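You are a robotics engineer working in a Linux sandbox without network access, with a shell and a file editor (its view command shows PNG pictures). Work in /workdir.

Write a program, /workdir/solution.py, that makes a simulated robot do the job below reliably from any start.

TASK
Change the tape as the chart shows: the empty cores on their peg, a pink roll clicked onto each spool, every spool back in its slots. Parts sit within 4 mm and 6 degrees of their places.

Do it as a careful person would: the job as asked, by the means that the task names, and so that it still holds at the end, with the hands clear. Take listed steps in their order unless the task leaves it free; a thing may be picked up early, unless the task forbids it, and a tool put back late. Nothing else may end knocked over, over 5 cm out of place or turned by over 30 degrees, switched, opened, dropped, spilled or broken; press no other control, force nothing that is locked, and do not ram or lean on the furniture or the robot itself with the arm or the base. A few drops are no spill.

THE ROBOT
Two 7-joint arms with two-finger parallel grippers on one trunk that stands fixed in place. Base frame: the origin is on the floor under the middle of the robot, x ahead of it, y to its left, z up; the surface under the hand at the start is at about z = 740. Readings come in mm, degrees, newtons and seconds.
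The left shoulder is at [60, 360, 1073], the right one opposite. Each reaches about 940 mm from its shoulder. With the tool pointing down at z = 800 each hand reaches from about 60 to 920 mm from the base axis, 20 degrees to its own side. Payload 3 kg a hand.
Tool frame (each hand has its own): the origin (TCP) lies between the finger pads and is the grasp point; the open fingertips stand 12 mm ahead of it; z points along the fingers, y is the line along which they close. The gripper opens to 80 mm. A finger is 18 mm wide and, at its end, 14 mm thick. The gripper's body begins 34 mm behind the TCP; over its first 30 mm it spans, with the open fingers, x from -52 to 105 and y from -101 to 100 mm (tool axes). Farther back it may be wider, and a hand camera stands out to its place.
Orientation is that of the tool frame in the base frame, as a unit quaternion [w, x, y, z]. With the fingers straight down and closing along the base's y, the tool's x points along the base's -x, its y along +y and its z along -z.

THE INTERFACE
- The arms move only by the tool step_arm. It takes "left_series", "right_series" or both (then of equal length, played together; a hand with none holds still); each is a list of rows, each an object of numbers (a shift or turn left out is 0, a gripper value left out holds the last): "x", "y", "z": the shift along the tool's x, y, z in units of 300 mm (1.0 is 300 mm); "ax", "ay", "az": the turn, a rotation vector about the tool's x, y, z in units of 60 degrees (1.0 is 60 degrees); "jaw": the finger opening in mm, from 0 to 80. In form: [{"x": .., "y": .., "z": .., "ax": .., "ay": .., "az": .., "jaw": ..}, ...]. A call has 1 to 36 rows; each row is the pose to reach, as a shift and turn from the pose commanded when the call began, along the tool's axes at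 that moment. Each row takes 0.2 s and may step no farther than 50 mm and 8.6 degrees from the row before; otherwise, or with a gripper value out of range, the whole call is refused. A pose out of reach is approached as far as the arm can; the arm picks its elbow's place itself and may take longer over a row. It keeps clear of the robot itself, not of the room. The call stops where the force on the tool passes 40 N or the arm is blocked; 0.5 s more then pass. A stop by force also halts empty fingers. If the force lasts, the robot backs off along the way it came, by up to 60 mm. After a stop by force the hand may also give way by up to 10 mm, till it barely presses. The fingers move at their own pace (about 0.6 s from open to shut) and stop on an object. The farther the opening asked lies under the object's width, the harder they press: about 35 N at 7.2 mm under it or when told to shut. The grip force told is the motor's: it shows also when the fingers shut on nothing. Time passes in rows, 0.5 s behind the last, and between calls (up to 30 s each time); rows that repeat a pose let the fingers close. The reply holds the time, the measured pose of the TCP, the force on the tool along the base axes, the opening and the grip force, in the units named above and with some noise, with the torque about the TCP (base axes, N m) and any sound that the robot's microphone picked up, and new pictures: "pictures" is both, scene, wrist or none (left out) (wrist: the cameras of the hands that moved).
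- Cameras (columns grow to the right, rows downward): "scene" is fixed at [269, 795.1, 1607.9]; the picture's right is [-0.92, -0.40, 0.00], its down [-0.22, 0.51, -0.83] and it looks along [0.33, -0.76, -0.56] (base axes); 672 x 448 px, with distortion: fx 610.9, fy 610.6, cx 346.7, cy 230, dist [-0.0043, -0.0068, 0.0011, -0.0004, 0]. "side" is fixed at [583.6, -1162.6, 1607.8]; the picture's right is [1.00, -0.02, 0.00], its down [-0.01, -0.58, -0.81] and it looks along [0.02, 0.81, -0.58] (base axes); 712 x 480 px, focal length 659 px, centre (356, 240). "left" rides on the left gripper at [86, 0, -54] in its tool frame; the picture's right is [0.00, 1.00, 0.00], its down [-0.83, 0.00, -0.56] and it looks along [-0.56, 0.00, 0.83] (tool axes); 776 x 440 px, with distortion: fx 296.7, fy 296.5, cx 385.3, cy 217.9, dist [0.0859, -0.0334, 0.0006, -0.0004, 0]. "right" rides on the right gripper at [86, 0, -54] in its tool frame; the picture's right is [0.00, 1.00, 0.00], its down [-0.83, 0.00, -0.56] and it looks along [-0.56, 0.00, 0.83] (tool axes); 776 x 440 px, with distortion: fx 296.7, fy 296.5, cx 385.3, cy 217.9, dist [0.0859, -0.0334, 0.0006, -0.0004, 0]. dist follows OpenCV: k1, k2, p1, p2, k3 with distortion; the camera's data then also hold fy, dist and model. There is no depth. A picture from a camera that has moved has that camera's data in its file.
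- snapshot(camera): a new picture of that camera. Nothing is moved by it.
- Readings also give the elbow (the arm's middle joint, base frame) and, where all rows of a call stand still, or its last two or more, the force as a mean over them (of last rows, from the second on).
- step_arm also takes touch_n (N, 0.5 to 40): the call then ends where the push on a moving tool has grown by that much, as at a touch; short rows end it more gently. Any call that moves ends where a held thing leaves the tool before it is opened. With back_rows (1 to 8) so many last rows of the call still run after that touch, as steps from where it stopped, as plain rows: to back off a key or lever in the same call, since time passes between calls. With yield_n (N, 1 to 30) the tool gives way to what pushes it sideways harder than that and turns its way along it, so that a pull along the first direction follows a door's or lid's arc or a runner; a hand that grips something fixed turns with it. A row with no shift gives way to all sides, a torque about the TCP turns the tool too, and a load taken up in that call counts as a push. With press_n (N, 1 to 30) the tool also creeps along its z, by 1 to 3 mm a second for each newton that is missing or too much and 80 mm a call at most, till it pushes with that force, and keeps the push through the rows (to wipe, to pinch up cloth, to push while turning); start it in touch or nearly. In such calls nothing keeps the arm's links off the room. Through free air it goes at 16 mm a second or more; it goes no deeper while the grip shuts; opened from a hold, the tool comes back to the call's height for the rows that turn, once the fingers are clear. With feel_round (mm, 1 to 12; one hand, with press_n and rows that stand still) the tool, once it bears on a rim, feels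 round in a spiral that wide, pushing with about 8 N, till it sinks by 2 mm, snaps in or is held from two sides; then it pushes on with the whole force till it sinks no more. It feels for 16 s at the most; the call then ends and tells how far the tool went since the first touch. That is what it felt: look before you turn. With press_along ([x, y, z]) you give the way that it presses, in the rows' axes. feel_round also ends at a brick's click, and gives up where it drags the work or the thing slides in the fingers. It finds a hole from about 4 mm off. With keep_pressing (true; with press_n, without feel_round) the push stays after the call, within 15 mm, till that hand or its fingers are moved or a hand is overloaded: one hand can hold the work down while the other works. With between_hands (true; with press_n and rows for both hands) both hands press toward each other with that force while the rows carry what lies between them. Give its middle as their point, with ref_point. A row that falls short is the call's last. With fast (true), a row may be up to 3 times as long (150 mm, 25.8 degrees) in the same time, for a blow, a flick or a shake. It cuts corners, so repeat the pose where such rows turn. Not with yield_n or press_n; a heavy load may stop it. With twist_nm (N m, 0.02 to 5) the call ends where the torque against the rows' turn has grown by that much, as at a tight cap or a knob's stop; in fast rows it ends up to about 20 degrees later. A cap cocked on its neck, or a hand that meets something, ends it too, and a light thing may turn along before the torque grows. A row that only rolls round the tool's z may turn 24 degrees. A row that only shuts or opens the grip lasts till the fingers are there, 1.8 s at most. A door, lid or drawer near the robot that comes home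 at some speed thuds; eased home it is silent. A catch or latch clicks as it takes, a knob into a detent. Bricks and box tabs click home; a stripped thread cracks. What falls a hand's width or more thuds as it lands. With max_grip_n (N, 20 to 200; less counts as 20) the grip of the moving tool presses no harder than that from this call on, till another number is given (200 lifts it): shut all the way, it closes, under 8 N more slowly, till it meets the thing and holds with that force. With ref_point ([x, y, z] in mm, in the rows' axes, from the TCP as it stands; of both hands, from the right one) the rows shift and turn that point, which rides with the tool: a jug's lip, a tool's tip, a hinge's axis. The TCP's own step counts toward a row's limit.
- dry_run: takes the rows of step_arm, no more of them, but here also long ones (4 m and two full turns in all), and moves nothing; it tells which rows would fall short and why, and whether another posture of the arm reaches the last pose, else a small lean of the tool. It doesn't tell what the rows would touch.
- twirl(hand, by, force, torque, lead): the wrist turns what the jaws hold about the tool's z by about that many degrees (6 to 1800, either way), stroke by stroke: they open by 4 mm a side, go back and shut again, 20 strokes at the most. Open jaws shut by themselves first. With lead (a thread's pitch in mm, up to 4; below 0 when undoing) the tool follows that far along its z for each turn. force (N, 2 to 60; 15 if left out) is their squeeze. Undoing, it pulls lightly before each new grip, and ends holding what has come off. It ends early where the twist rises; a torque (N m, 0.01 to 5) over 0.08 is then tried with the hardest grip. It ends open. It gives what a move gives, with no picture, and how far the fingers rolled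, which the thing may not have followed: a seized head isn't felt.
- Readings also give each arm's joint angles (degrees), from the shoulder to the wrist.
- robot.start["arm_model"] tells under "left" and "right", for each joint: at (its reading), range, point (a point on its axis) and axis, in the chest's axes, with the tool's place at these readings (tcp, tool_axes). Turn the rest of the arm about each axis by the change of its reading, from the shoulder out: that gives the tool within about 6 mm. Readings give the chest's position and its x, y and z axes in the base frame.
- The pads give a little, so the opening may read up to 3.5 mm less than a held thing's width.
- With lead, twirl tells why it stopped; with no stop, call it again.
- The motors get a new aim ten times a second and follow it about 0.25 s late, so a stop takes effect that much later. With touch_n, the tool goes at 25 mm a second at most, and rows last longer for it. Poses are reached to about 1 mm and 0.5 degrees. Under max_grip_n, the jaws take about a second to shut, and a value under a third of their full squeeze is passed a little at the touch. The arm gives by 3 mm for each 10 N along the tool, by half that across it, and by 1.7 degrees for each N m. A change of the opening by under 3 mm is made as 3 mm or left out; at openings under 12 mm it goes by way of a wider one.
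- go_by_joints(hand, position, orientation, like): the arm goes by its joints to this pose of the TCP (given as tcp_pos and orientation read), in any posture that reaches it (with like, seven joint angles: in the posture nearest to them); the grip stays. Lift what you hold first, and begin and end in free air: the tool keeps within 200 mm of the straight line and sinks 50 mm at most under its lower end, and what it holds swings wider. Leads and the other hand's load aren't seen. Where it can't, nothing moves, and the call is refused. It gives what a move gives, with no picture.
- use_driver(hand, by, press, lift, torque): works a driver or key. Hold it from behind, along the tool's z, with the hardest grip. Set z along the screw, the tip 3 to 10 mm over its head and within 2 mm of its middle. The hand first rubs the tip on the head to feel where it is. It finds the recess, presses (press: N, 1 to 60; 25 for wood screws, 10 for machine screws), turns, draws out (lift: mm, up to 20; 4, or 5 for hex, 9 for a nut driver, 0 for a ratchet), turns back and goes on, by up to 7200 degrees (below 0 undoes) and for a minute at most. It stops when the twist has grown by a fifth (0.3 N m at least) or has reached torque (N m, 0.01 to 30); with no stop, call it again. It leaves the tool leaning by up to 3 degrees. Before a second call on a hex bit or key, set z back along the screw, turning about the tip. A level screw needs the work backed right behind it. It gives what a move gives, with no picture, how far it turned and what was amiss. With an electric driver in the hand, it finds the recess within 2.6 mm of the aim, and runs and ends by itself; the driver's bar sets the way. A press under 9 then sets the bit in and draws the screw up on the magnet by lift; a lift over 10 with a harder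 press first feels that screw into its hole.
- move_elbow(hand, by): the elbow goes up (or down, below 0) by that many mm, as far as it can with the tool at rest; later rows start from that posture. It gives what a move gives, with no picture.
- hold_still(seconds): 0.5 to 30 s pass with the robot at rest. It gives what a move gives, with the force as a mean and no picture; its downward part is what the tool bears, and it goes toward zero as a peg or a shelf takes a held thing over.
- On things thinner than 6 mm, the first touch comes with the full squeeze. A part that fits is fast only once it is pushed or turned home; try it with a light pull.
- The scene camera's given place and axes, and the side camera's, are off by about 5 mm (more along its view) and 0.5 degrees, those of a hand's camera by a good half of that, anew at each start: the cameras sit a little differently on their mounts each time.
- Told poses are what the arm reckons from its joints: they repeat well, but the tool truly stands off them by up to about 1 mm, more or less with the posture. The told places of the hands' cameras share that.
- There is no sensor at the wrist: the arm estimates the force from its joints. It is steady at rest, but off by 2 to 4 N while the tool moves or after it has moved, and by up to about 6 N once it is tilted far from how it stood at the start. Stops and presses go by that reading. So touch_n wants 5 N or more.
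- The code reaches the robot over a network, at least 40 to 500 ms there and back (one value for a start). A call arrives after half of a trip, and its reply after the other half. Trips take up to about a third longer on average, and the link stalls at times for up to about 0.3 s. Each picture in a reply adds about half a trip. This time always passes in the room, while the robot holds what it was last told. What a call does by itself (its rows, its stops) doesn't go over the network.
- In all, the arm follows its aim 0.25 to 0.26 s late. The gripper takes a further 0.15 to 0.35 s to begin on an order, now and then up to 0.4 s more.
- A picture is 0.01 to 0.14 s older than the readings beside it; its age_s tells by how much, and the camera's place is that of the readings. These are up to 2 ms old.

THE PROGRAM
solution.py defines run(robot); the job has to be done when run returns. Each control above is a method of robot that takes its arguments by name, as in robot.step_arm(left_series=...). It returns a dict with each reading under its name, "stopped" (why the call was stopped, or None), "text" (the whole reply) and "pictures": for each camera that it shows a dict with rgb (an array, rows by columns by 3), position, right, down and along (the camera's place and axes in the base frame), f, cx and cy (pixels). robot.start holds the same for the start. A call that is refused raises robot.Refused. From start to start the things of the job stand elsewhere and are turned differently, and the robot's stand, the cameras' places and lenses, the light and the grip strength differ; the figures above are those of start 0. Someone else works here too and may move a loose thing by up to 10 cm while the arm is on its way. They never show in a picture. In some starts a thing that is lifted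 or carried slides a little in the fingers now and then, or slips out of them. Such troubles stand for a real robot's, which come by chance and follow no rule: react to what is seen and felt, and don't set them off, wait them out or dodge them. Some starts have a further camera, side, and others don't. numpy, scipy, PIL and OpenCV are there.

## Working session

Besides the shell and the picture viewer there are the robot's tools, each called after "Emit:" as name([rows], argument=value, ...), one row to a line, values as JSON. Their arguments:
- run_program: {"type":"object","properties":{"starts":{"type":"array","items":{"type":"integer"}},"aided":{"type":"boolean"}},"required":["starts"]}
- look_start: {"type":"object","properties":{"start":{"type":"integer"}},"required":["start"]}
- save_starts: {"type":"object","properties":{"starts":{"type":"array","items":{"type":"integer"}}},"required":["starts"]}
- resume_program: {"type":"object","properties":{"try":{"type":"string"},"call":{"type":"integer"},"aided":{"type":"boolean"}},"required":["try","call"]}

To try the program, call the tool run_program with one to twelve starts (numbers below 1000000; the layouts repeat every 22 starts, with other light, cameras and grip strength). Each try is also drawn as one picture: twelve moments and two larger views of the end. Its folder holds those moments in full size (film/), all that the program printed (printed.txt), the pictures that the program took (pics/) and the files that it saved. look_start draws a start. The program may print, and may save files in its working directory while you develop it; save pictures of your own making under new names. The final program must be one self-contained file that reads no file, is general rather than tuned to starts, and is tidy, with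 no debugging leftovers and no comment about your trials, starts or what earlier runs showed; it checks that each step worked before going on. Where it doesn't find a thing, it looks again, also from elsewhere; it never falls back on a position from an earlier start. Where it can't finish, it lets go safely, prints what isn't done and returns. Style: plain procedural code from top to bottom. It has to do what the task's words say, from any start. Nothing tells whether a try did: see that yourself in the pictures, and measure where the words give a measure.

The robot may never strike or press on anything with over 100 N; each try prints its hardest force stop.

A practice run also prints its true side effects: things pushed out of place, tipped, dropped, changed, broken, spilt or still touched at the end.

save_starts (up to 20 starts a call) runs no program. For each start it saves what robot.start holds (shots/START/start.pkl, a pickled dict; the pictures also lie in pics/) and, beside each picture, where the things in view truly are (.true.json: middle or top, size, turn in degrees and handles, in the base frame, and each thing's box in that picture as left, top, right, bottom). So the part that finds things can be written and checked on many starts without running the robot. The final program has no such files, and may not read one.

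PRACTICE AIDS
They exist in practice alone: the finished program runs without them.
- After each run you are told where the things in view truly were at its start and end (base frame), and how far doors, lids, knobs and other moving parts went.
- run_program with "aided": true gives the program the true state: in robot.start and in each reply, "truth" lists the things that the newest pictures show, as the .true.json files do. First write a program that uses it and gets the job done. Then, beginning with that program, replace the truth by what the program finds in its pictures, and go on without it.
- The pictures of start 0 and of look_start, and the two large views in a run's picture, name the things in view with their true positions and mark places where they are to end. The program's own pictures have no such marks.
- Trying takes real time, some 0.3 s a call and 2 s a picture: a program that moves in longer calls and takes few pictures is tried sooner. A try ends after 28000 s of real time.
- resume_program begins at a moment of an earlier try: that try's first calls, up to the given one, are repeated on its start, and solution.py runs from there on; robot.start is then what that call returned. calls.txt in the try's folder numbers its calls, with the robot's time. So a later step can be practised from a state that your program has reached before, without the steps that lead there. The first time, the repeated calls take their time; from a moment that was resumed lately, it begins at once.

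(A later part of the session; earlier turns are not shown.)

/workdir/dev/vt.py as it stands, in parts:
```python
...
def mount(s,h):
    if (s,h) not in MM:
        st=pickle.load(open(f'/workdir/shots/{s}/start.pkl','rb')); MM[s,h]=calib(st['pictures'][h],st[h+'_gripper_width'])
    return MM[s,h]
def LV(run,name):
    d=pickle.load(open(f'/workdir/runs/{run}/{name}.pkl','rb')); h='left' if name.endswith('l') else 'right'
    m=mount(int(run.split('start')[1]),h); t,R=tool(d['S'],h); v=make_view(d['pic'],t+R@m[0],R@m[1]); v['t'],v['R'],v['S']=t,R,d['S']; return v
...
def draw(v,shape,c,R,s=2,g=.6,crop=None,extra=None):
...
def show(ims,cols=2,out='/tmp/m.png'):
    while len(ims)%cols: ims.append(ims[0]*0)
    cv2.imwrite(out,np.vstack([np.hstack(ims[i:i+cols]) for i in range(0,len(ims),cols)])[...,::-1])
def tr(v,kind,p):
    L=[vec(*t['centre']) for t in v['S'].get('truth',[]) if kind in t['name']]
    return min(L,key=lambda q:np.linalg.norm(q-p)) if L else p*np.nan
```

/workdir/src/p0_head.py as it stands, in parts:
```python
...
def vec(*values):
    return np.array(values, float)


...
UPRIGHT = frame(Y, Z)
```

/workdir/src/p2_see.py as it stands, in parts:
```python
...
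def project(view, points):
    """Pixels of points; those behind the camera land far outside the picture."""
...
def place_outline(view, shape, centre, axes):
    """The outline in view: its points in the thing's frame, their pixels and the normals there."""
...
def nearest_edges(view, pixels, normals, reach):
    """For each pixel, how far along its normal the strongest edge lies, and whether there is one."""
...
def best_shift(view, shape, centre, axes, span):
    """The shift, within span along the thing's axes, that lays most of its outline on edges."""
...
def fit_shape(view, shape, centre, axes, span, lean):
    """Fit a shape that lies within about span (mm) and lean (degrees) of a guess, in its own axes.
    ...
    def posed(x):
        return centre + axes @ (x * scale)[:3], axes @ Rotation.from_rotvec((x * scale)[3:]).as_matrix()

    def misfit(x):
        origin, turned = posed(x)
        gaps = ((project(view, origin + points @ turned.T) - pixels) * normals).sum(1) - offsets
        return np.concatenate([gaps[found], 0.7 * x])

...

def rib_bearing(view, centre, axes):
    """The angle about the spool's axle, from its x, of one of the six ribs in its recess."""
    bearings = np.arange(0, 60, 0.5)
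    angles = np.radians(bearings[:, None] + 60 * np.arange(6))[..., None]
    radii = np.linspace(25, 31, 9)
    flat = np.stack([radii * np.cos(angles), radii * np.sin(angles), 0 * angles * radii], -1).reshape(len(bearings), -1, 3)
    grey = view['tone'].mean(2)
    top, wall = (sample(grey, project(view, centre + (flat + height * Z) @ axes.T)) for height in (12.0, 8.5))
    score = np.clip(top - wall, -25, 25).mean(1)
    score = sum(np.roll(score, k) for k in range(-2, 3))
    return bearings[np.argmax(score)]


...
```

Emit:
run_program(starts=[2,4,5,6,7,8], aided=true)

```text
start 2: the program ran to its end; ended at 396 s after 261 calls; force stops 0; side effects: none; picture: runs/013_start2/film.png
truly, at the start (base frame, mm): tape spool middle [708.0, 78.0, 825.0], turned 155.0 degrees; empty core middle [708.0, 78.0, 824.0], turned 108.0 degrees; tape spool middle [708.0, 0.0, 825.0], turned 155.0 degrees; empty core middle [708.0, 0.0, 824.0], turned 108.0 degrees; tape spool middle [708.0, -78.0, 825.0], turned 156.0 degrees; empty core middle [708.0, -78.0, 824.0], turned 108.0 degrees; pink tape roll middle [627.0, -219.0, 752.0], turned -89.0 degrees; pink tape roll middle [786.0, -215.0, 752.0], turned 17.0 degrees; pink tape roll middle [723.0, -377.0, 752.0], turned 105.0 degrees; wide tape dispenser middle [676.0, 61.0, 797.0], turned -90.0 degrees; coupler ring middle [656.0, 360.0, 748.0], turned -90.0 degrees; coupler ring middle [656.0, 420.0, 748.0], turned -90.0 degrees; gold icing tip middle [756.0, 375.0, 767.0], turned -90.0 degrees; silver icing tip middle [756.0, 425.0, 767.0], turned -90.0 degrees; coupler ring middle [656.0, 480.0, 748.0], turned -90.0 degrees; nozzle stand middle [756.0, 425.0, 751.0], turned -90.0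 degrees
truly, at the end (base frame, mm): tape spool middle [708.0, 77.0, 825.0], turned 179.0 degrees; empty core middle [679.0, 195.0, 814.0], turned 92.0 degrees; tape spool middle [708.0, 2.0, 825.0], turned 180.0 degrees; empty core middle [674.0, 194.0, 790.0], turned 90.0 degrees; tape spool middle [707.0, -78.0, 825.0], turned 0.0 degrees; empty core middle [676.0, 196.0, 766.0], turned 91.0 degrees; pink tape roll middle [707.0, -78.0, 825.0], turned 180.0 degrees; pink tape roll middle [708.0, 77.0, 825.0], turned 0.0 degrees; pink tape roll middle [708.0, 2.0, 825.0], turned 0.0 degrees; wide tape dispenser middle [676.0, 62.0, 797.0], turned -90.0 degrees

#242 362 r press_home/move [655.2 -34.5 998.6] F [2.5, -25.3, -6.0] w 79.3 q [-24, 40, 44, 108, 82, 62, -50] 
#243 363 r press_home/move [655.3 -32.3 998.8] F [3.4, -25.8, -4.0] w 79.3 q [-24, 40, 44, 107, 82, 62, -50] ['heard: snap']
#244 365 r press_home/move [651.4 -91.9 999.7] F [2.3, -4.2, -6.1] w 79.3 q [-29, 37, 42, 110, 79, 68, -49] 
#245 367 r pass_to_right/move [ 650.7 -112.3 1110.2] F [1.9, -0.6, -2.2] w 50.2 q [-20, 12, 35, 108, 44, 58, -8] 
#246 369 r pass_to_right/move [ 651.   -20.9 1110.8] F [0.4, 0.7, -0.7] w 50.2 q [8, 25, 28, 81, -12, 76, 36] 
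#247 370 look v062_r pass_to_right/look roll [651, -20, 1001] t90 
      fit roll_shape [ 651.4  -20.  1000.3] moved [ 0.3  0.3 -0.1] lean [-0.3  0.1] sup 0.93 err [ 0.4  0.  -0.7]
#248 372 r pass_to_right/move [ 651.3  -18.8 1040.6] F [-0.9, -0.8, 1.2] w 50.2 q [8, 27, 27, 88, -13, 67, 38] 
#249 374 r pass_to_right/grip [ 651.4  -18.8 1040.6] F [-0.8, -1.2, 1.1] w 25.7 q [8, 27, 27, 88, -13, 67, 38] 
#250 376 l pass_to_right/grip [650.9  -4.2 999.6] F [-2.1, -4.1, -1.7] w 21.8 q [23, 32, -8, 106, 105, 82, -138] 
#251 377 l pass_to_right/shift_by/move [ 650.8   30.1 1000.3] F [-1.3, -5.1, -2.5] w 21.8 q [21, 31, -9, 108, 102, 85, -139] 
#252 379 l pass_to_right/move [ 651.3  249.4 1000.4] F [-1.1, -6.2, -1.8] w 21.8 q [6, 32, -19, 109, 88, 104, -140] 
#253 381 r put_back/move [708.9  77.8 954.5] F [-0.5, 1.1, 1.0] w 25.7 q [23, 56, 22, 52, -19, 75, 41] 
#254 382 look v063_r put_back/loaded_spool_in_right/look spool [707, 76, 915] t89 | roll [707, 76, 915] t89 
      fit roll_shape [708.2  76.5 914.4] moved [ 0.1 -0.3 -0.1] lean [-0.5 -1. ] sup 0.88 err [ 1.2  0.5 -0.6]
#255 383 r put_back/carry/move [707.9  78.5 934.4] F [-0.1, 0.2, 0.1] w 25.7 q [22, 56, 22, 55, -19, 72, 41] 
#256 386 r put_back/carry/move [708.   78.6 892.6] F [0.1, 1.4, 1.7] w 25.7 q [22, 59, 21, 56, -19, 68, 41] 
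#257 388 r put_back/carry/move [708.6  78.9 865. ] F [-2.4, -1.4, 2.3] w 25.7 q [23, 61, 20, 56, -19, 66, 41] 
#258 389 r put_back/grip [708.1  79.2 863.3] F [-2.6, 0.8, -0.4] w 47.8 q [23, 61, 20, 56, -20, 66, 42] 
#259 391 r put_back/shift_by/move [707.7  78.9 947.9] F [-0.6, 0.7, 0.4] w 47.8 q [22, 56, 23, 53, -20, 74, 41] 
#260 392 look v064_r put_back/look spool [708, 77, 825] t90 | roll [708, 77, 825] t90 
      fit <lambda> [709.   76.9 826.5] moved [ 0.6 -0.9 -2.9] lean [-0.8 -0.2] sup 1.00 err [ 1.  -0.1  1.5]
#261 396 r move [ 568.  -289.3 1056. ] F [0.0, 1.2, 2.0] w 47.8 q [-12, -5, 20, 127, 2, 58, 6] 
END

start 4: the program ran to its end; ended at 173 s after 102 calls; force stops 0; side effects: none; picture: runs/013_start4/film.png
truly, at the start (base frame, mm): tape spool middle [708.0, 78.0, 825.0], turned 155.0 degrees; empty core middle [708.0, 78.0, 824.0], turned 108.0 degrees; tape spool middle [708.0, 0.0, 825.0], turned 155.0 degrees; empty core middle [708.0, 0.0, 824.0], turned 108.0 degrees; tape spool middle [708.0, -78.0, 825.0], turned 156.0 degrees; empty core middle [708.0, -78.0, 824.0], turned 108.0 degrees; pink tape roll middle [541.0, -226.0, 752.0], turned -70.0 degrees; pink tape roll middle [725.0, -224.0, 752.0], turned -73.0 degrees; pink tape roll middle [817.0, -378.0, 752.0], turned 50.0 degrees; bucket lid middle [753.0, -706.0, 1038.0], turned 0.0 degrees; wide tape dispenser middle [676.0, 61.0, 797.0], turned -90.0 degrees; red bucket middle [753.0, -706.0, 888.0], turned 0.0 degrees; coupler ring middle [656.0, 360.0, 748.0], turned -90.0 degrees; gold icing tip middle [756.0, 375.0, 767.0], turned -90.0 degrees; tape chart middle [951.0, 65.0, 873.0], turned -98.0 degrees; coupler ring middle [656.0, 420.0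, 748.0], turned -90.0 degrees
truly, at the end (base frame, mm): tape spool middle [709.0, 78.0, 825.0], turned -180.0 degrees; empty core middle [709.0, 78.0, 824.0], turned 180.0 degrees; tape spool middle [708.0, 1.0, 825.0], turned -178.0 degrees; empty core middle [708.0, 0.0, 824.0], turned -178.0 degrees; tape spool middle [707.0, -79.0, 825.0], turned 0.0 degrees; empty core middle [675.0, 198.0, 766.0], turned 91.0 degrees; pink tape roll middle [707.0, -79.0, 825.0], turned 180.0 degrees; pink tape roll middle [725.0, -224.0, 752.0], turned -73.0 degrees; pink tape roll middle [817.0, -378.0, 752.0], turned 50.0 degrees; wide tape dispenser middle [676.0, 61.0, 797.0], turned -90.0 degrees; tape chart middle [951.0, 65.0, 873.0], turned -98.0 degrees; coupler ring middle [656.0, 360.0, 748.0], turned -90.0 degrees; gold icing tip middle [756.0, 375.0, 767.0], turned -90.0 degrees; coupler ring middle [656.0, 420.0, 748.0], turned -90.0 degrees; silver icing tip middle [756.0, 425.0, 767.0], turned -90.0 degrees; nozzle stand middle [756.0, 425.0, 751.0], turned -90.0 degrees
.3  0.1] sup 0.93 err [0.4 0.  3.2]
#93 162 r lift_out/move [707.8   0.1 946.7] F [-0.9, -1.6, 0.4] w 50.8 q [23, 42, 8, 74, -7, 64, 33] 
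#94 163 look v025_r lift_out/look  
      fit seated_shape [707.7  -0.3 830.7] moved [-0.1 -0.3  4. ] lean [-0.  0.] sup 0.91 err [-1.3 -0.3  5.7]
#95 164 r lift_out/move [707.2   1.7 898.9] F [-0.1, -1.1, 1.0] w 50.8 q [23, 46, 8, 76, -7, 59, 33] 
#96 166 r lift_out/move [707.2   1.5 867.8] F [0.5, -1.8, 0.0] w 50.8 q [24, 48, 8, 76, -7, 56, 33] 
#97 168 r lift_out/grip [707.3   1.5 868. ] F [0.5, -1.7, 0.1] w 25.5 q [24, 48, 8, 76, -7, 56, 33] 
#98 170 r lift_out/shift_by/move [706.9   1.4 906.5] F [0.4, -1.2, -0.1] w 0.0 q [23, 45, 8, 76, -6, 60, 33] ['stopped in row 4 (right hand): the held thing left the tool; the commanded pose is now the measured one']
Not done: the right hand was stopped: stopped in row 4 (right hand): the held thing left the tool; the commanded pose is now the measured one
Traceback (most recent call last):
  File "solution.py", line 853, in run
    _run(robot)
    ~~~~^^^^^^^
  File "solution.py", line 799, in run
    seat = lift_out(bay)
  File "solution.py", line 536, in lift_out
    shift_by('right', 70 * Z, step=12)
    ~~~~~~~~^^^^^^^^^^^^^^^^^^^^^^^^^^
  File "solution.py", line 128, in shift_by
    return move(hand, state['aim'][hand][0] + offset, **options)
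  File "solution.py", line 121, in move
    raise Trouble('the %s hand was stopped: %s' % (hand, reply['stopped']))
<run_path>.Trouble: the right hand was stopped: stopped in row 4 (right hand): the held thing left the tool; the commanded pose is now the measured one
#99 171 look v026_l look spool [708, 1, 825] t90 
#100 172 look v027_r look  
scene [('tape spool', [709.0, 78.0, 825.0], 90), ('empty core', [709.0, 78.0, 824.0], 90), ('tape spool', [708.0, 1.0, 825.0], 90), ('empty core', [708.0, 0.0, 824.0], 90), ('tape spool', [707.0, -79.0, 825.0], 90), ('empty core', [675.0, 198.0, 766.0], 180), ('pink tape roll', [707.0, -79.0, 825.0], 90), ('pink tape roll', [725.0, -224.0, 752.0], 0), ('pink tape roll', [817.0, -378.0, 752.0], 0)]
side [('tape spool', [709.0, 78.0, 825.0], 90), ('empty core', [709.0, 78.0, 824.0], 90), ('tape spool', [708.0, 1.0, 825.0], 90), ('empty core', [708.0, 0.0, 824.0], 90), ('tape spool', [707.0, -79.0, 825.0], 90), ('empty core', [675.0, 198.0, 766.0], 180), ('pink tape roll', [707.0, -79.0, 825.0], 90), ('pink tape roll', [725.0, -224.0, 752.0], 0), ('pink tape roll', [817.0, -378.0, 752.0], 0)]
END

start 5: the program ran to its end; ended at 457 s after 261 calls; force stops 0; side effects: none; picture: runs/013_start5/film.png
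truly, at the start (base frame, mm): tape spool middle [708.0, 78.0, 825.0], turned 155.0 degrees; empty core middle [708.0, 78.0, 824.0], turned 108.0 degrees; tape spool middle [708.0, 0.0, 825.0], turned 155.0 degrees; empty core middle [708.0, 0.0, 824.0], turned 108.0 degrees; tape spool middle [708.0, -78.0, 825.0], turned 156.0 degrees; empty core middle [708.0, -78.0, 824.0], turned 108.0 degrees; pink tape roll middle [625.0, -223.0, 752.0], turned -77.0 degrees; pink tape roll middle [887.0, -262.0, 752.0], turned -16.0 degrees; pink tape roll middle [634.0, -378.0, 752.0], turned 108.0 degrees; wide tape dispenser middle [676.0, 61.0, 797.0], turned -90.0 degrees; coupler ring middle [656.0, 360.0, 748.0], turned -90.0 degrees
truly, at the end (base frame, mm): tape spool middle [708.0, 77.0, 825.0], turned 179.0 degrees; empty core middle [678.0, 194.0, 814.0], turned 92.0 degrees; tape spool middle [709.0, -1.0, 825.0], turned 180.0 degrees; empty core middle [678.0, 195.0, 790.0], turned 90.0 degrees; tape spool middle [707.0, -79.0, 825.0], turned 0.0 degrees; empty core middle [676.0, 198.0, 766.0], turned 90.0 degrees; pink tape roll middle [707.0, -79.0, 825.0], turned 180.0 degrees; pink tape roll middle [708.0, 77.0, 825.0], turned 179.0 degrees; pink tape roll middle [709.0, -1.0, 825.0], turned 0.0 degrees; coupler ring middle [656.0, 360.0, 748.0], turned -90.0 degrees; coupler ring middle [656.0, 420.0, 748.0], turned -90.0 degrees; silver icing tip middle [756.0, 425.0, 767.0], turned -90.0 degrees; wide tape dispenser middle [676.0, 62.0, 797.0], turned -90.0 degrees; nozzle stand middle [756.0, 425.0, 751.0], turned -90.0 degrees; black icing tip middle [756.0, 475.0, 767.0], turned -90.0 degrees; coupler ring middle [656.0, 480.0, 748.0], turned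 -90.0 degrees
 w 79.2 q [-20, 38, 40, 108, 85, 64, -50] ['heard: snap']
#244 423 r press_home/move [650.5 -89.6 997.5] F [-0.6, -2.6, 1.1] w 79.2 q [-26, 36, 38, 111, 82, 70, -50] 
#245 425 r pass_to_right/move [ 648.7 -110.1 1109.3] F [-0.9, -1.6, 0.6] w 50.2 q [-16, 11, 31, 108, 46, 58, -9] 
#246 428 r pass_to_right/move [ 649.6  -20.3 1108.2] F [1.1, -0.5, 0.4] w 50.2 q [10, 25, 25, 81, -10, 76, 36] 
#247 429 look v062_r pass_to_right/look spool [649, -20, 999] t89 | roll [649, -20, 999] t89 
      fit roll_shape [648.9 -20.1 998. ] moved [-0.5  0.1 -0.8] lean [-0.5 -0.4] sup 0.88 err [-0.1 -0.1 -1. ]
#248 431 r pass_to_right/move [ 648.4  -18.3 1037.6] F [0.3, 0.0, 1.8] w 50.2 q [10, 27, 24, 89, -11, 67, 37] 
#249 433 r pass_to_right/grip [ 648.4  -18.3 1038. ] F [0.4, -0.3, 1.8] w 25.7 q [10, 27, 24, 89, -11, 67, 37] 
#250 435 l pass_to_right/grip [649.4  -4.7 998.9] F [3.0, 1.7, -2.3] w 21.8 q [23, 32, -7, 106, 105, 82, -139] 
#251 437 l pass_to_right/shift_by/move [649.6  30.4 999.1] F [4.5, 1.4, -2.6] w 21.8 q [20, 31, -8, 108, 102, 85, -139] 
#252 439 l pass_to_right/move [651.1 249.1 999.2] F [4.2, 2.0, -3.2] w 21.8 q [7, 32, -20, 109, 89, 105, -140] 
#253 441 r put_back/move [707.7  78.6 949. ] F [-0.7, 0.2, -0.6] w 25.7 q [24, 55, 20, 53, -17, 74, 40] 
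#254 442 look v063_r put_back/loaded_spool_in_right/look spool [709, 77, 910] t89 | roll [709, 77, 910] t89 
      fit roll_shape [709.1  76.4 908.7] moved [ 1.3 -0.4  0.2] lean [-0.7 -1.1] sup 0.94 err [ 0.1 -0.6 -1.3]
#255 443 r put_back/carry/move [706.3  78.8 928. ] F [-0.5, -0.5, 0.7] w 25.7 q [23, 56, 20, 56, -17, 71, 41] 
#256 446 r put_back/carry/move [707.5  78.5 886.4] F [0.6, 0.3, 0.5] w 25.7 q [24, 59, 19, 57, -18, 67, 41] 
#257 449 r put_back/carry/move [707.4  79.  863.3] F [-0.2, -0.5, 2.1] w 25.7 q [24, 60, 18, 57, -18, 65, 41] ["stopped in row 10 (right hand): the force on the tool changed by as much as was asked; the commanded pose now lies on the row's line, as far along as the tool got"]
#258 450 r put_back/grip [706.7  78.4 863.5] F [0.1, 0.2, 1.2] w 47.7 q [24, 60, 18, 57, -18, 65, 41] 
#259 453 r put_back/shift_by/move [706.2  78.9 949.2] F [0.3, -0.9, -0.2] w 47.7 q [24, 55, 19, 54, -16, 73, 40] 
#260 454 look v064_r put_back/look spool [708, 77, 825] t90 | roll [708, 77, 825] t90 
      fit <lambda> [707.6  76.9 824.9] moved [-0.3 -0.8  1. ] lean [-0.6  0. ] sup 1.00 err [-0.4 -0.1 -0.1]
#261 457 r move [ 564.1 -289.5 1053.6] F [0.5, 1.1, 1.1] w 47.7 q [-6, -6, 14, 128, 2, 58, 7] 
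END

start 6: the program ran to its end; ended at 263 s after 186 calls; force stops 0; side effects: none; picture: runs/013_start6/film.png
truly, at the start (base frame, mm): tape spool middle [708.0, 78.0, 825.0], turned 155.0 degrees; empty core middle [708.0, 78.0, 824.0], turned 108.0 degrees; tape spool middle [708.0, 0.0, 825.0], turned 155.0 degrees; empty core middle [708.0, 0.0, 824.0], turned 108.0 degrees; tape spool middle [708.0, -78.0, 825.0], turned 156.0 degrees; empty core middle [708.0, -78.0, 824.0], turned 108.0 degrees; pink tape roll middle [599.0, -308.0, 752.0], turned 122.0 degrees; pink tape roll middle [787.0, -214.0, 752.0], turned -84.0 degrees; pink tape roll middle [775.0, -351.0, 752.0], turned -95.0 degrees; wide tape dispenser middle [676.0, 61.0, 797.0], turned -90.0 degrees; coupler ring middle [656.0, 360.0, 748.0], turned -90.0 degrees
truly, at the end (base frame, mm): tape spool middle [708.0, 78.0, 825.0], turned -180.0 degrees; empty core middle [708.0, 77.0, 824.0], turned -179.0 degrees; tape spool middle [707.0, -1.0, 825.0], turned 0.0 degrees; empty core middle [676.0, 192.0, 790.0], turned 90.0 degrees; tape spool middle [707.0, -79.0, 825.0], turned 0.0 degrees; empty core middle [673.0, 194.0, 766.0], turned 84.0 degrees; pink tape roll middle [707.0, -79.0, 825.0], turned 0.0 degrees; pink tape roll middle [787.0, -214.0, 752.0], turned -84.0 degrees; pink tape roll middle [707.0, -1.0, 825.0], turned 180.0 degrees; wide tape dispenser middle [676.0, 61.0, 797.0], turned -90.0 degrees; tape chart middle [965.0, 101.0, 873.0], turned -88.0 degrees; coupler ring middle [656.0, 360.0, 748.0], turned -90.0 degrees; gold icing tip middle [756.0, 375.0, 767.0], turned -90.0 degrees; coupler ring middle [656.0, 420.0, 748.0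], turned -90.0 degrees; nozzle stand middle [756.0, 425.0, 751.0], turned -90.0 degrees; coupler ring middle [656.0, 480.0, 748.0], turned -90.0 degrees
 [0.1 0.7 1.2]
#177 255 r lift_out/move [708.1  77.4 946.7] F [-1.0, 0.4, 0.5] w 50.7 q [26, 55, 15, 54, -12, 73, 38] 
#178 256 look v045_r lift_out/look  
      fit seated_shape [707.6  78.3 828.7] moved [-0.3 -0.1  3.4] lean [-0.  0.] sup 0.85 err [-1.4  0.3  3.7]
#179 257 r lift_out/move [707.7  79.4 896.7] F [-1.1, 0.4, -0.4] w 50.7 q [26, 58, 14, 56, -13, 68, 38] 
#180 259 r lift_out/move [707.5  79.8 866.3] F [0.6, 1.1, -0.9] w 50.7 q [26, 60, 14, 57, -13, 65, 39] 
#181 260 r lift_out/grip [707.6  79.6 866.6] F [0.1, 0.6, -0.2] w 25.4 q [26, 60, 14, 57, -13, 65, 39] 
#182 261 r lift_out/shift_by/move [707.9  79.3 914.5] F [0.4, 0.9, -0.3] w 0.0 q [26, 56, 14, 56, -12, 69, 38] ['stopped in row 5 (right hand): the held thing left the tool; the commanded pose is now the measured one']
Not done: the right hand was stopped: stopped in row 5 (right hand): the held thing left the tool; the commanded pose is now the measured one
Traceback (most recent call last):
  File "solution.py", line 853, in run
    _run(robot)
    ~~~~^^^^^^^
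  File "solution.py", line 799, in run
    seat = lift_out(bay)
  File "solution.py", line 536, in lift_out
    shift_by('right', 70 * Z, step=12)
    ~~~~~~~~^^^^^^^^^^^^^^^^^^^^^^^^^^
  File "solution.py", line 128, in shift_by
    return move(hand, state['aim'][hand][0] + offset, **options)
  File "solution.py", line 121, in move
    raise Trouble('the %s hand was stopped: %s' % (hand, reply['stopped']))
<run_path>.Trouble: the right hand was stopped: stopped in row 5 (right hand): the held thing left the tool; the commanded pose is now the measured one
#183 262 look v046_l look core [708, 77, 824] t90 
#184 263 look v047_r look  
scene [('tape spool', [708.0, 78.0, 825.0], 90), ('empty core', [708.0, 77.0, 824.0], 90), ('tape spool', [707.0, -1.0, 825.0], 90), ('empty core', [676.0, 192.0, 790.0], 180), ('tape spool', [707.0, -79.0, 825.0], 90), ('empty core', [673.0, 194.0, 766.0], 180), ('pink tape roll', [707.0, -79.0, 825.0], 90), ('pink tape roll', [787.0, -214.0, 752.0], 0), ('pink tape roll', [707.0, -1.0, 825.0], 90)]
side [('tape spool', [708.0, 78.0, 825.0], 90), ('empty core', [708.0, 77.0, 824.0], 90), ('tape spool', [707.0, -1.0, 825.0], 90), ('empty core', [676.0, 192.0, 790.0], 180), ('tape spool', [707.0, -79.0, 825.0], 90), ('empty core', [673.0, 194.0, 766.0], 180), ('pink tape roll', [707.0, -79.0, 825.0], 90), ('pink tape roll', [787.0, -214.0, 752.0], 0), ('pink tape roll', [707.0, -1.0, 825.0], 90)]
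END

start 7: the program ran to its end; ended at 138 s after 102 calls; force stops 0; side effects: none; picture: runs/013_start7/film.png
truly, at the start (base frame, mm): tape spool middle [708.0, 78.0, 825.0], turned 155.0 degrees; empty core middle [708.0, 78.0, 824.0], turned 108.0 degrees; tape spool middle [708.0, 0.0, 825.0], turned 155.0 degrees; empty core middle [708.0, 0.0, 824.0], turned 108.0 degrees; tape spool middle [708.0, -78.0, 825.0], turned 156.0 degrees; empty core middle [708.0, -78.0, 824.0], turned 108.0 degrees; pink tape roll middle [582.0, -215.0, 752.0], turned -91.0 degrees; pink tape roll middle [828.0, -288.0, 752.0], turned -85.0 degrees; pink tape roll middle [650.0, -360.0, 752.0], turned 73.0 degrees; wide tape dispenser middle [676.0, 61.0, 797.0], turned -90.0 degrees; coupler ring middle [656.0, 360.0, 748.0], turned -90.0 degrees; gold icing tip middle [756.0, 375.0, 767.0], turned -90.0 degrees; coupler ring middle [656.0, 420.0, 748.0], turned -90.0 degrees; bucket lid middle [753.0, -706.0, 1038.0], turned 0.0 degrees; silver icing tip middle [756.0, 425.0, 767.0], turned -90.0 degrees; coupler ring middle [656.0, 480.0, 748.0], turned -90.0 degrees
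truly, at the end (base frame, mm): tape spool middle [709.0, 78.0, 825.0], turned -180.0 degrees; empty core middle [709.0, 78.0, 824.0], turned 180.0 degrees; tape spool middle [708.0, 1.0, 825.0], turned 178.0 degrees; empty core middle [708.0, -3.0, 824.0], turned 180.0 degrees; tape spool middle [708.0, -79.0, 825.0], turned 180.0 degrees; empty core middle [678.0, 197.0, 766.0], turned 97.0 degrees; pink tape roll middle [582.0, -215.0, 752.0], turned -91.0 degrees; pink tape roll middle [828.0, -288.0, 752.0], turned -85.0 degrees; pink tape roll middle [708.0, -79.0, 825.0], turned 0.0 degrees; wide tape dispenser middle [676.0, 62.0, 797.0], turned -90.0 degrees; tape chart middle [951.0, 85.0, 873.0], turned -90.0 degrees; coupler ring middle [656.0, 360.0, 748.0], turned -90.0 degrees; gold icing tip middle [756.0, 375.0, 767.0], turned -90.0 degrees; coupler ring middle [656.0, 420.0, 748.0], turned -90.0 degrees; silver icing tip middle [756.0, 425.0, 767.0], turned -90.0 degrees; nozzle stand middle [756.0, 425.0, 751.0], turned -90.0 degrees
] 
#94 130 look v025_r lift_out/look spool [709, 78, 825] t90 | core [709, 78, 824] t90 | spool [709, 0, 825] t90 | core [709, 0, 824] t90 
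      fit seated_shape [708.3   0.4 827.9] moved [ 0.8 -0.6  2.9] lean [-0.  0.] sup 0.85 err [-0.7  0.4  2.9]
#95 132 r lift_out/move [707.1   1.2 895.9] F [0.5, -0.6, 1.2] w 50.8 q [21, 46, 12, 76, -10, 58, 34] 
#96 133 r lift_out/move [708.3   1.3 865.5] F [-0.2, 0.0, 1.3] w 50.8 q [21, 49, 11, 76, -11, 56, 34] 
#97 134 r lift_out/grip [708.3   1.2 865.5] F [-0.1, 0.1, 1.2] w 25.7 q [21, 49, 11, 76, -11, 56, 34] 
#98 136 r lift_out/shift_by/move [707.8   1.7 920.6] F [-0.3, 0.9, 0.4] w 0.0 q [21, 44, 12, 76, -10, 61, 34] ['stopped in row 5 (right hand): the held thing left the tool; the commanded pose is now the measured one']
Not done: the right hand was stopped: stopped in row 5 (right hand): the held thing left the tool; the commanded pose is now the measured one
Traceback (most recent call last):
  File "solution.py", line 853, in run
    _run(robot)
    ~~~~^^^^^^^
  File "solution.py", line 799, in run
    seat = lift_out(bay)
  File "solution.py", line 536, in lift_out
    shift_by('right', 70 * Z, step=12)
    ~~~~~~~~^^^^^^^^^^^^^^^^^^^^^^^^^^
  File "solution.py", line 128, in shift_by
    return move(hand, state['aim'][hand][0] + offset, **options)
  File "solution.py", line 121, in move
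    raise Trouble('the %s hand was stopped: %s' % (hand, reply['stopped']))
<run_path>.Trouble: the right hand was stopped: stopped in row 5 (right hand): the held thing left the tool; the commanded pose is now the measured one
#99 137 look v026_l look spool [708, 1, 825] t90 | core [708, -3, 824] t90 
#100 138 look v027_r look  
scene [('tape spool', [709.0, 78.0, 825.0], 90), ('empty core', [709.0, 78.0, 824.0], 90), ('tape spool', [708.0, 1.0, 825.0], 90), ('empty core', [708.0, -3.0, 824.0], 90), ('tape spool', [708.0, -79.0, 825.0], 90), ('empty core', [678.0, 197.0, 766.0], 180), ('pink tape roll', [582.0, -215.0, 752.0], 0), ('pink tape roll', [828.0, -288.0, 752.0], 0), ('pink tape roll', [708.0, -79.0, 825.0], 90)]
side [('tape spool', [709.0, 78.0, 825.0], 90), ('empty core', [709.0, 78.0, 824.0], 90), ('tape spool', [708.0, 1.0, 825.0], 90), ('empty core', [708.0, -3.0, 824.0], 90), ('tape spool', [708.0, -79.0, 825.0], 90), ('empty core', [678.0, 197.0, 766.0], 180), ('pink tape roll', [582.0, -215.0, 752.0], 0), ('pink tape roll', [828.0, -288.0, 752.0], 0), ('pink tape roll', [708.0, -79.0, 825.0], 90)]
END

start 8: the program ran to its end; ended at 321 s after 226 calls; force stops 0; side effects: td hub0 is still touched; picture: runs/013_start8/film.png
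truly, at the start (base frame, mm): tape spool middle [708.0, 78.0, 825.0], turned 155.0 degrees; empty core middle [708.0, 78.0, 824.0], turned 108.0 degrees; tape spool middle [708.0, 0.0, 825.0], turned 155.0 degrees; empty core middle [708.0, 0.0, 824.0], turned 108.0 degrees; tape spool middle [708.0, -78.0, 825.0], turned 156.0 degrees; empty core middle [708.0, -78.0, 824.0], turned 108.0 degrees; pink tape roll middle [612.0, -204.0, 752.0], turned -91.0 degrees; pink tape roll middle [739.0, -237.0, 752.0], turned -89.0 degrees; pink tape roll middle [587.0, -370.0, 752.0], turned 177.0 degrees; wide tape dispenser middle [676.0, 61.0, 797.0], turned -90.0 degrees; coupler ring middle [656.0, 360.0, 748.0], turned -90.0 degrees; gold icing tip middle [756.0, 375.0, 767.0], turned -90.0 degrees; coupler ring middle [656.0, 420.0, 748.0], turned -90.0 degrees; silver icing tip middle [756.0, 425.0, 767.0], turned -90.0 degrees; tape chart middle [925.0, -80.0, 873.0], turned -87.0 degrees; nozzle stand middle [756.0, 425.0, 751.0], turned -90.0 degrees
truly, at the end (base frame, mm): tape spool middle [649.0, -20.0, 1000.0], turned 89.0 degrees; empty core middle [679.0, 194.0, 814.0], turned 92.0 degrees; tape spool middle [708.0, -1.0, 825.0], turned 180.0 degrees; empty core middle [679.0, 195.0, 790.0], turned 93.0 degrees; tape spool middle [707.0, -78.0, 825.0], turned 0.0 degrees; pink tape roll middle [708.0, -1.0, 825.0], turned 180.0 degrees; pink tape roll middle [739.0, -237.0, 752.0], turned -89.0 degrees; pink tape roll middle [707.0, -78.0, 825.0], turned 180.0 degrees; wide tape dispenser middle [676.0, 61.0, 797.0], turned -90.0 degrees; tape chart middle [925.0, -80.0, 873.0], turned -87.0 degrees
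-0.3] sup 0.98 err [-0.3  1.3 -0.6]
#217 313 r pick_roll/move [ 694.3 -235.8  797.4] F [0.1, 0.0, -1.2] w 35.6 q [1, 40, 10, 104, -11, 36, -72] 
#218 314 look v055_r pick_roll/look  
      fit roll_shape [ 738.9 -235.7  751.6] moved [-1.1  0.3  0.6] lean [-0.1 -0.2] sup 0.91 err [-0.1  1.3 -0.4]
#219 315 r pick_roll/move [ 694.1 -235.7  782.3] F [-0.4, 0.4, -0.9] w 35.6 q [1, 42, 10, 104, -12, 35, -72] 
#220 316 r pick_roll/move [ 694.7 -235.9  765.8] F [1.2, 1.5, 0.1] w 35.6 q [2, 44, 10, 103, -12, 34, -71] 
#221 317 r pick_roll/grip [ 694.6 -235.9  765.7] F [0.7, 1.5, 0.4] w 14.6 q [2, 44, 10, 103, -12, 34, -71] 
#222 319 r pick_roll/shift_by/move [ 694.  -235.9  823. ] F [-1.5, 0.9, -1.4] w 0.0 q [0, 37, 11, 105, -11, 39, -72] ['stopped in row 3 (right hand): the held thing left the tool; the commanded pose is now the measured one']
Not done: the right hand was stopped: stopped in row 3 (right hand): the held thing left the tool; the commanded pose is now the measured one
Traceback (most recent call last):
  File "solution.py", line 853, in run
    _run(robot)
    ~~~~^^^^^^^
  File "solution.py", line 802, in run
    pick_roll()
    ~~~~~~~~~^^
  File "solution.py", line 674, in pick_roll
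    shift_by('right', 120 * Z, step=20)
    ~~~~~~~~^^^^^^^^^^^^^^^^^^^^^^^^^^^
  File "solution.py", line 128, in shift_by
    return move(hand, state['aim'][hand][0] + offset, **options)
  File "solution.py", line 121, in move
    raise Trouble('the %s hand was stopped: %s' % (hand, reply['stopped']))
<run_path>.Trouble: the right hand was stopped: stopped in row 3 (right hand): the held thing left the tool; the commanded pose is now the measured one
#223 320 look v056_l look  
#224 320 look v057_r look  
scene [('tape spool', [649.0, -20.0, 1000.0], 90), ('empty core', [679.0, 194.0, 814.0], 180), ('tape spool', [708.0, -1.0, 825.0], 90), ('empty core', [679.0, 195.0, 790.0], 180), ('tape spool', [707.0, -78.0, 825.0], 90), ('empty core', [674.0, 196.0, 766.0], 180), ('pink tape roll', [708.0, -1.0, 825.0], 90), ('pink tape roll', [739.0, -237.0, 752.0], 0), ('pink tape roll', [707.0, -78.0, 825.0], 90)]
side [('tape spool', [649.0, -20.0, 1000.0], 90), ('empty core', [679.0, 194.0, 814.0], 180), ('tape spool', [708.0, -1.0, 825.0], 90), ('empty core', [679.0, 195.0, 790.0], 180), ('tape spool', [707.0, -78.0, 825.0], 90), ('pink tape roll', [708.0, -1.0, 825.0], 90), ('pink tape roll', [739.0, -237.0, 752.0], 0), ('pink tape roll', [707.0, -78.0, 825.0], 90)]
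END
```

```bash
cd /workdir; cat dev/vt.py; cat dev/t2.py | head -60; ls runs/013_start4 | head -20; cat runs/013_start4/calls.txt | sed -n 95,102p | cut -c1-200
```

```text
import pickle,time,glob,json,sys
exec(open('/workdir/src/p0_head.py').read()+open('/workdir/src/p2_see.py').read())
np.set_printoptions(precision=2,suppress=True,linewidth=170)
CR=np.array([[0,-.8271,-.562],[1,0,0],[0,-.562,.8271]]); CP=np.array([86.,0,-54])
def calib(pic,w):
    v=make_view(pic,CP,CR); o=pads_outline(w)
    c,R,s=fit_shape(v,lambda e:o,np.zeros(3),np.eye(3),vec(10,9,10),vec(.15,.15,.15))
    return (CP-c)@R,R.T@CR,s
def tool(S,h):
    w,x,y,z=S[h+'_orientation']; return np.array(S[h+'_tcp_pos']),Rotation.from_quat([x,y,z,w]).as_matrix()
MM={}
def mount(s,h):
    if (s,h) not in MM:
        st=pickle.load(open(f'/workdir/shots/{s}/start.pkl','rb')); MM[s,h]=calib(st['pictures'][h],st[h+'_gripper_width'])
    return MM[s,h]
def LV(run,name):
    d=pickle.load(open(f'/workdir/runs/{run}/{name}.pkl','rb')); h='left' if name.endswith('l') else 'right'
    m=mount(int(run.split('start')[1]),h); t,R=tool(d['S'],h); v=make_view(d['pic'],t+R@m[0],R@m[1]); v['t'],v['R'],v['S']=t,R,d['S']; return v
def SV(s,h):
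    st=pickle.load(open(f'/workdir/shots/{s}/start.pkl','rb')); m=mount(s,h); t,R=tool(st,h); return make_view(st['pictures'][h],t+R@m[0],R@m[1])
def draw(v,shape,c,R,s=2,g=.6,crop=None,extra=None):
    im=cv2.resize((255*(np.clip(v['rgb'],0,255)/255.)**g).astype(np.uint8),None,fx=s,fy=s,interpolation=cv2.INTER_CUBIC)
    _,px,n=place_outline(v,shape,c,R); o,f=nearest_edges(v,px,n,2)
    for u,oo,ff in zip(px,o,f): cv2.circle(im,tuple(int(q) for q in (u+.5)*s-.5),1,(0,255,0) if ff and abs(oo)<1 else (255,0,0),-1)
    if extra is not None:
        for u in project(v,extra): cv2.circle(im,tuple(int(q) for q in (u+.5)*s-.5),1,(0,255,255),-1)
    if crop:
        m=((px.min(0)+px.max(0))/2*s).astype(int); im=np.pad(im,((crop,crop),(crop,crop),(0,0)))[m[1]+crop//2:m[1]+crop//2+crop,m[0]+crop//2:m[0]+crop//2+crop]
    return im
def show(ims,cols=2,out='/tmp/m.png'):
    while len(ims)%cols: ims.append(ims[0]*0)
    cv2.imwrite(out,np.vstack([np.hstack(ims[i:i+cols]) for i in range(0,len(ims),cols)])[...,::-1])
def tr(v,kind,p):
    L=[vec(*t['centre']) for t in v['S'].get('truth',[]) if kind in t['name']]
    return min(L,key=lambda q:np.linalg.norm(q-p)) if L else p*np.nan
from vt import *
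for s in range(24):
    T=json.load(open(f'/workdir/shots/{s}/pics/000_right.true.json'))
    if s==0: print(str(T)[:300])
    T=T if isinstance(T,list) else T['things']
    for h in HANDS:
        v=SV(s,h); t0=time.time(); d=dispenser_in(v)
        print(s,h[0],None if d is None else (d[0],round(np.degrees(np.arctan2(d[1][1,0],d[1][0,0])),1)),'%.1fs'%(time.time()-t0),end='  ')
    R=[vec(*t['centre']) for t in T if 'roll' in t['name']]
    F=rolls_in(v,740)
    print(len(F),len(R),[np.round(np.linalg.norm(np.array(R)-f,axis=1).min(),1).item() for f in F])
calls.txt
film
film.png
pics
printed.txt
solution.py
v001_l.pkl
v002_r.pkl
v003_r.pkl
v004_r.pkl
v005_r.pkl
v006_l.pkl
v007_l.pkl
v008_l.pkl
v009_l.pkl
v010_l.pkl
v011_l.pkl
v012_l.pkl
v013_r.pkl
v014_r.pkl
95 164.3 s step_arm
96 166.4 s step_arm
97 168.1 s step_arm
98 169.5 s step_arm
99 170.7 s step_arm
100 171.9 s step_arm
101 172.5 s snapshot
102 173.1 s snapshot
```

```bash
cd /workdir; python3 - <<'E'
p='src/p2_see.py'; s=open(p).read()
old=s[s.index("    def misfit(x):"):s.index("def rib_bearing")]
new='''    def gaps(x):
        origin, turned = posed(x)
        return (((project(view, origin + points @ turned.T) - pixels) * normals).sum(1) - offsets)[found]

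    def misfit(x):
        soft = gaps(x) * 5 / reach
        return np.concatenate([np.sign(soft) * np.sqrt(np.log1p(soft ** 2)) * reach / 5, 0.7 * x])

    shift = best_shift(view, shape, centre, axes, span) @ axes
    x = np.concatenate([shift / np.maximum(span, 1e-6), np.zeros(3)])
    for reach in (5, 4, 3, 2, 2):
        points, pixels, normals = place_outline(view, shape, *posed(x))
        if len(points) < 20:
            return centre, axes, 0.0
        offsets, found = nearest_edges(view, pixels, normals, reach)
        x = least_squares(misfit, x, max_nfev=12).x
    return (*posed(x), float(np.sum(np.abs(gaps(x)) < 1.0) / len(points)))


'''
s=s.replace(old,new); open(p,'w').write(s)
p='dev/vt.py'; s=open(p).read()
s=s.replace("m=mount(int(run.split('start')[1]),h); t,R","m=d['mount'] if 'mount' in d else mount(int(run.split('start')[1]),h); t,R")
open(p,'w').write(s)
E
cat > dev/t3.py <<'E'
from vt import *
ims=[]
for run,name,y in (('013_start4','v005_r',-78),('013_start4','v025_r',0),('013_start7','v025_r',0),('013_start6','v045_r',78),('013_start5','v005_r',-78),('013_start2','v025_r',0)):
    v=LV(run,name); g=vec(708,y,825)
    c,a,s=fit_shape(v,seated_shape,g,UPRIGHT,vec(3,.1,5),vec(0,0,0))
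    print(run,c,s,tr(v,'core',g))
    ims.append(draw(v,seated_shape,c,a,s=3,crop=520))
show(ims,3)
E
cd dev; python3 t3.py
```

```text
013_start4 [708.33 -77.9  825.02] 0.6756756756756757 [708. -78. 824.]
013_start4 [709.12  -0.18 825.03] 0.6621621621621622 [709.   0. 824.]
013_start7 [708.52   0.39 825.01] 0.8513513513513513 [709.   0. 824.]
013_start6 [708.41  78.47 825.02] 0.918918918918919 [709.  78. 824.]
013_start5 [707.07 -78.34 824.99] 0.9594594594594594 [708. -78. 824.]
013_start2 [708.92  -0.21 825.02] 0.972972972972973 [708.   0. 824.]
```

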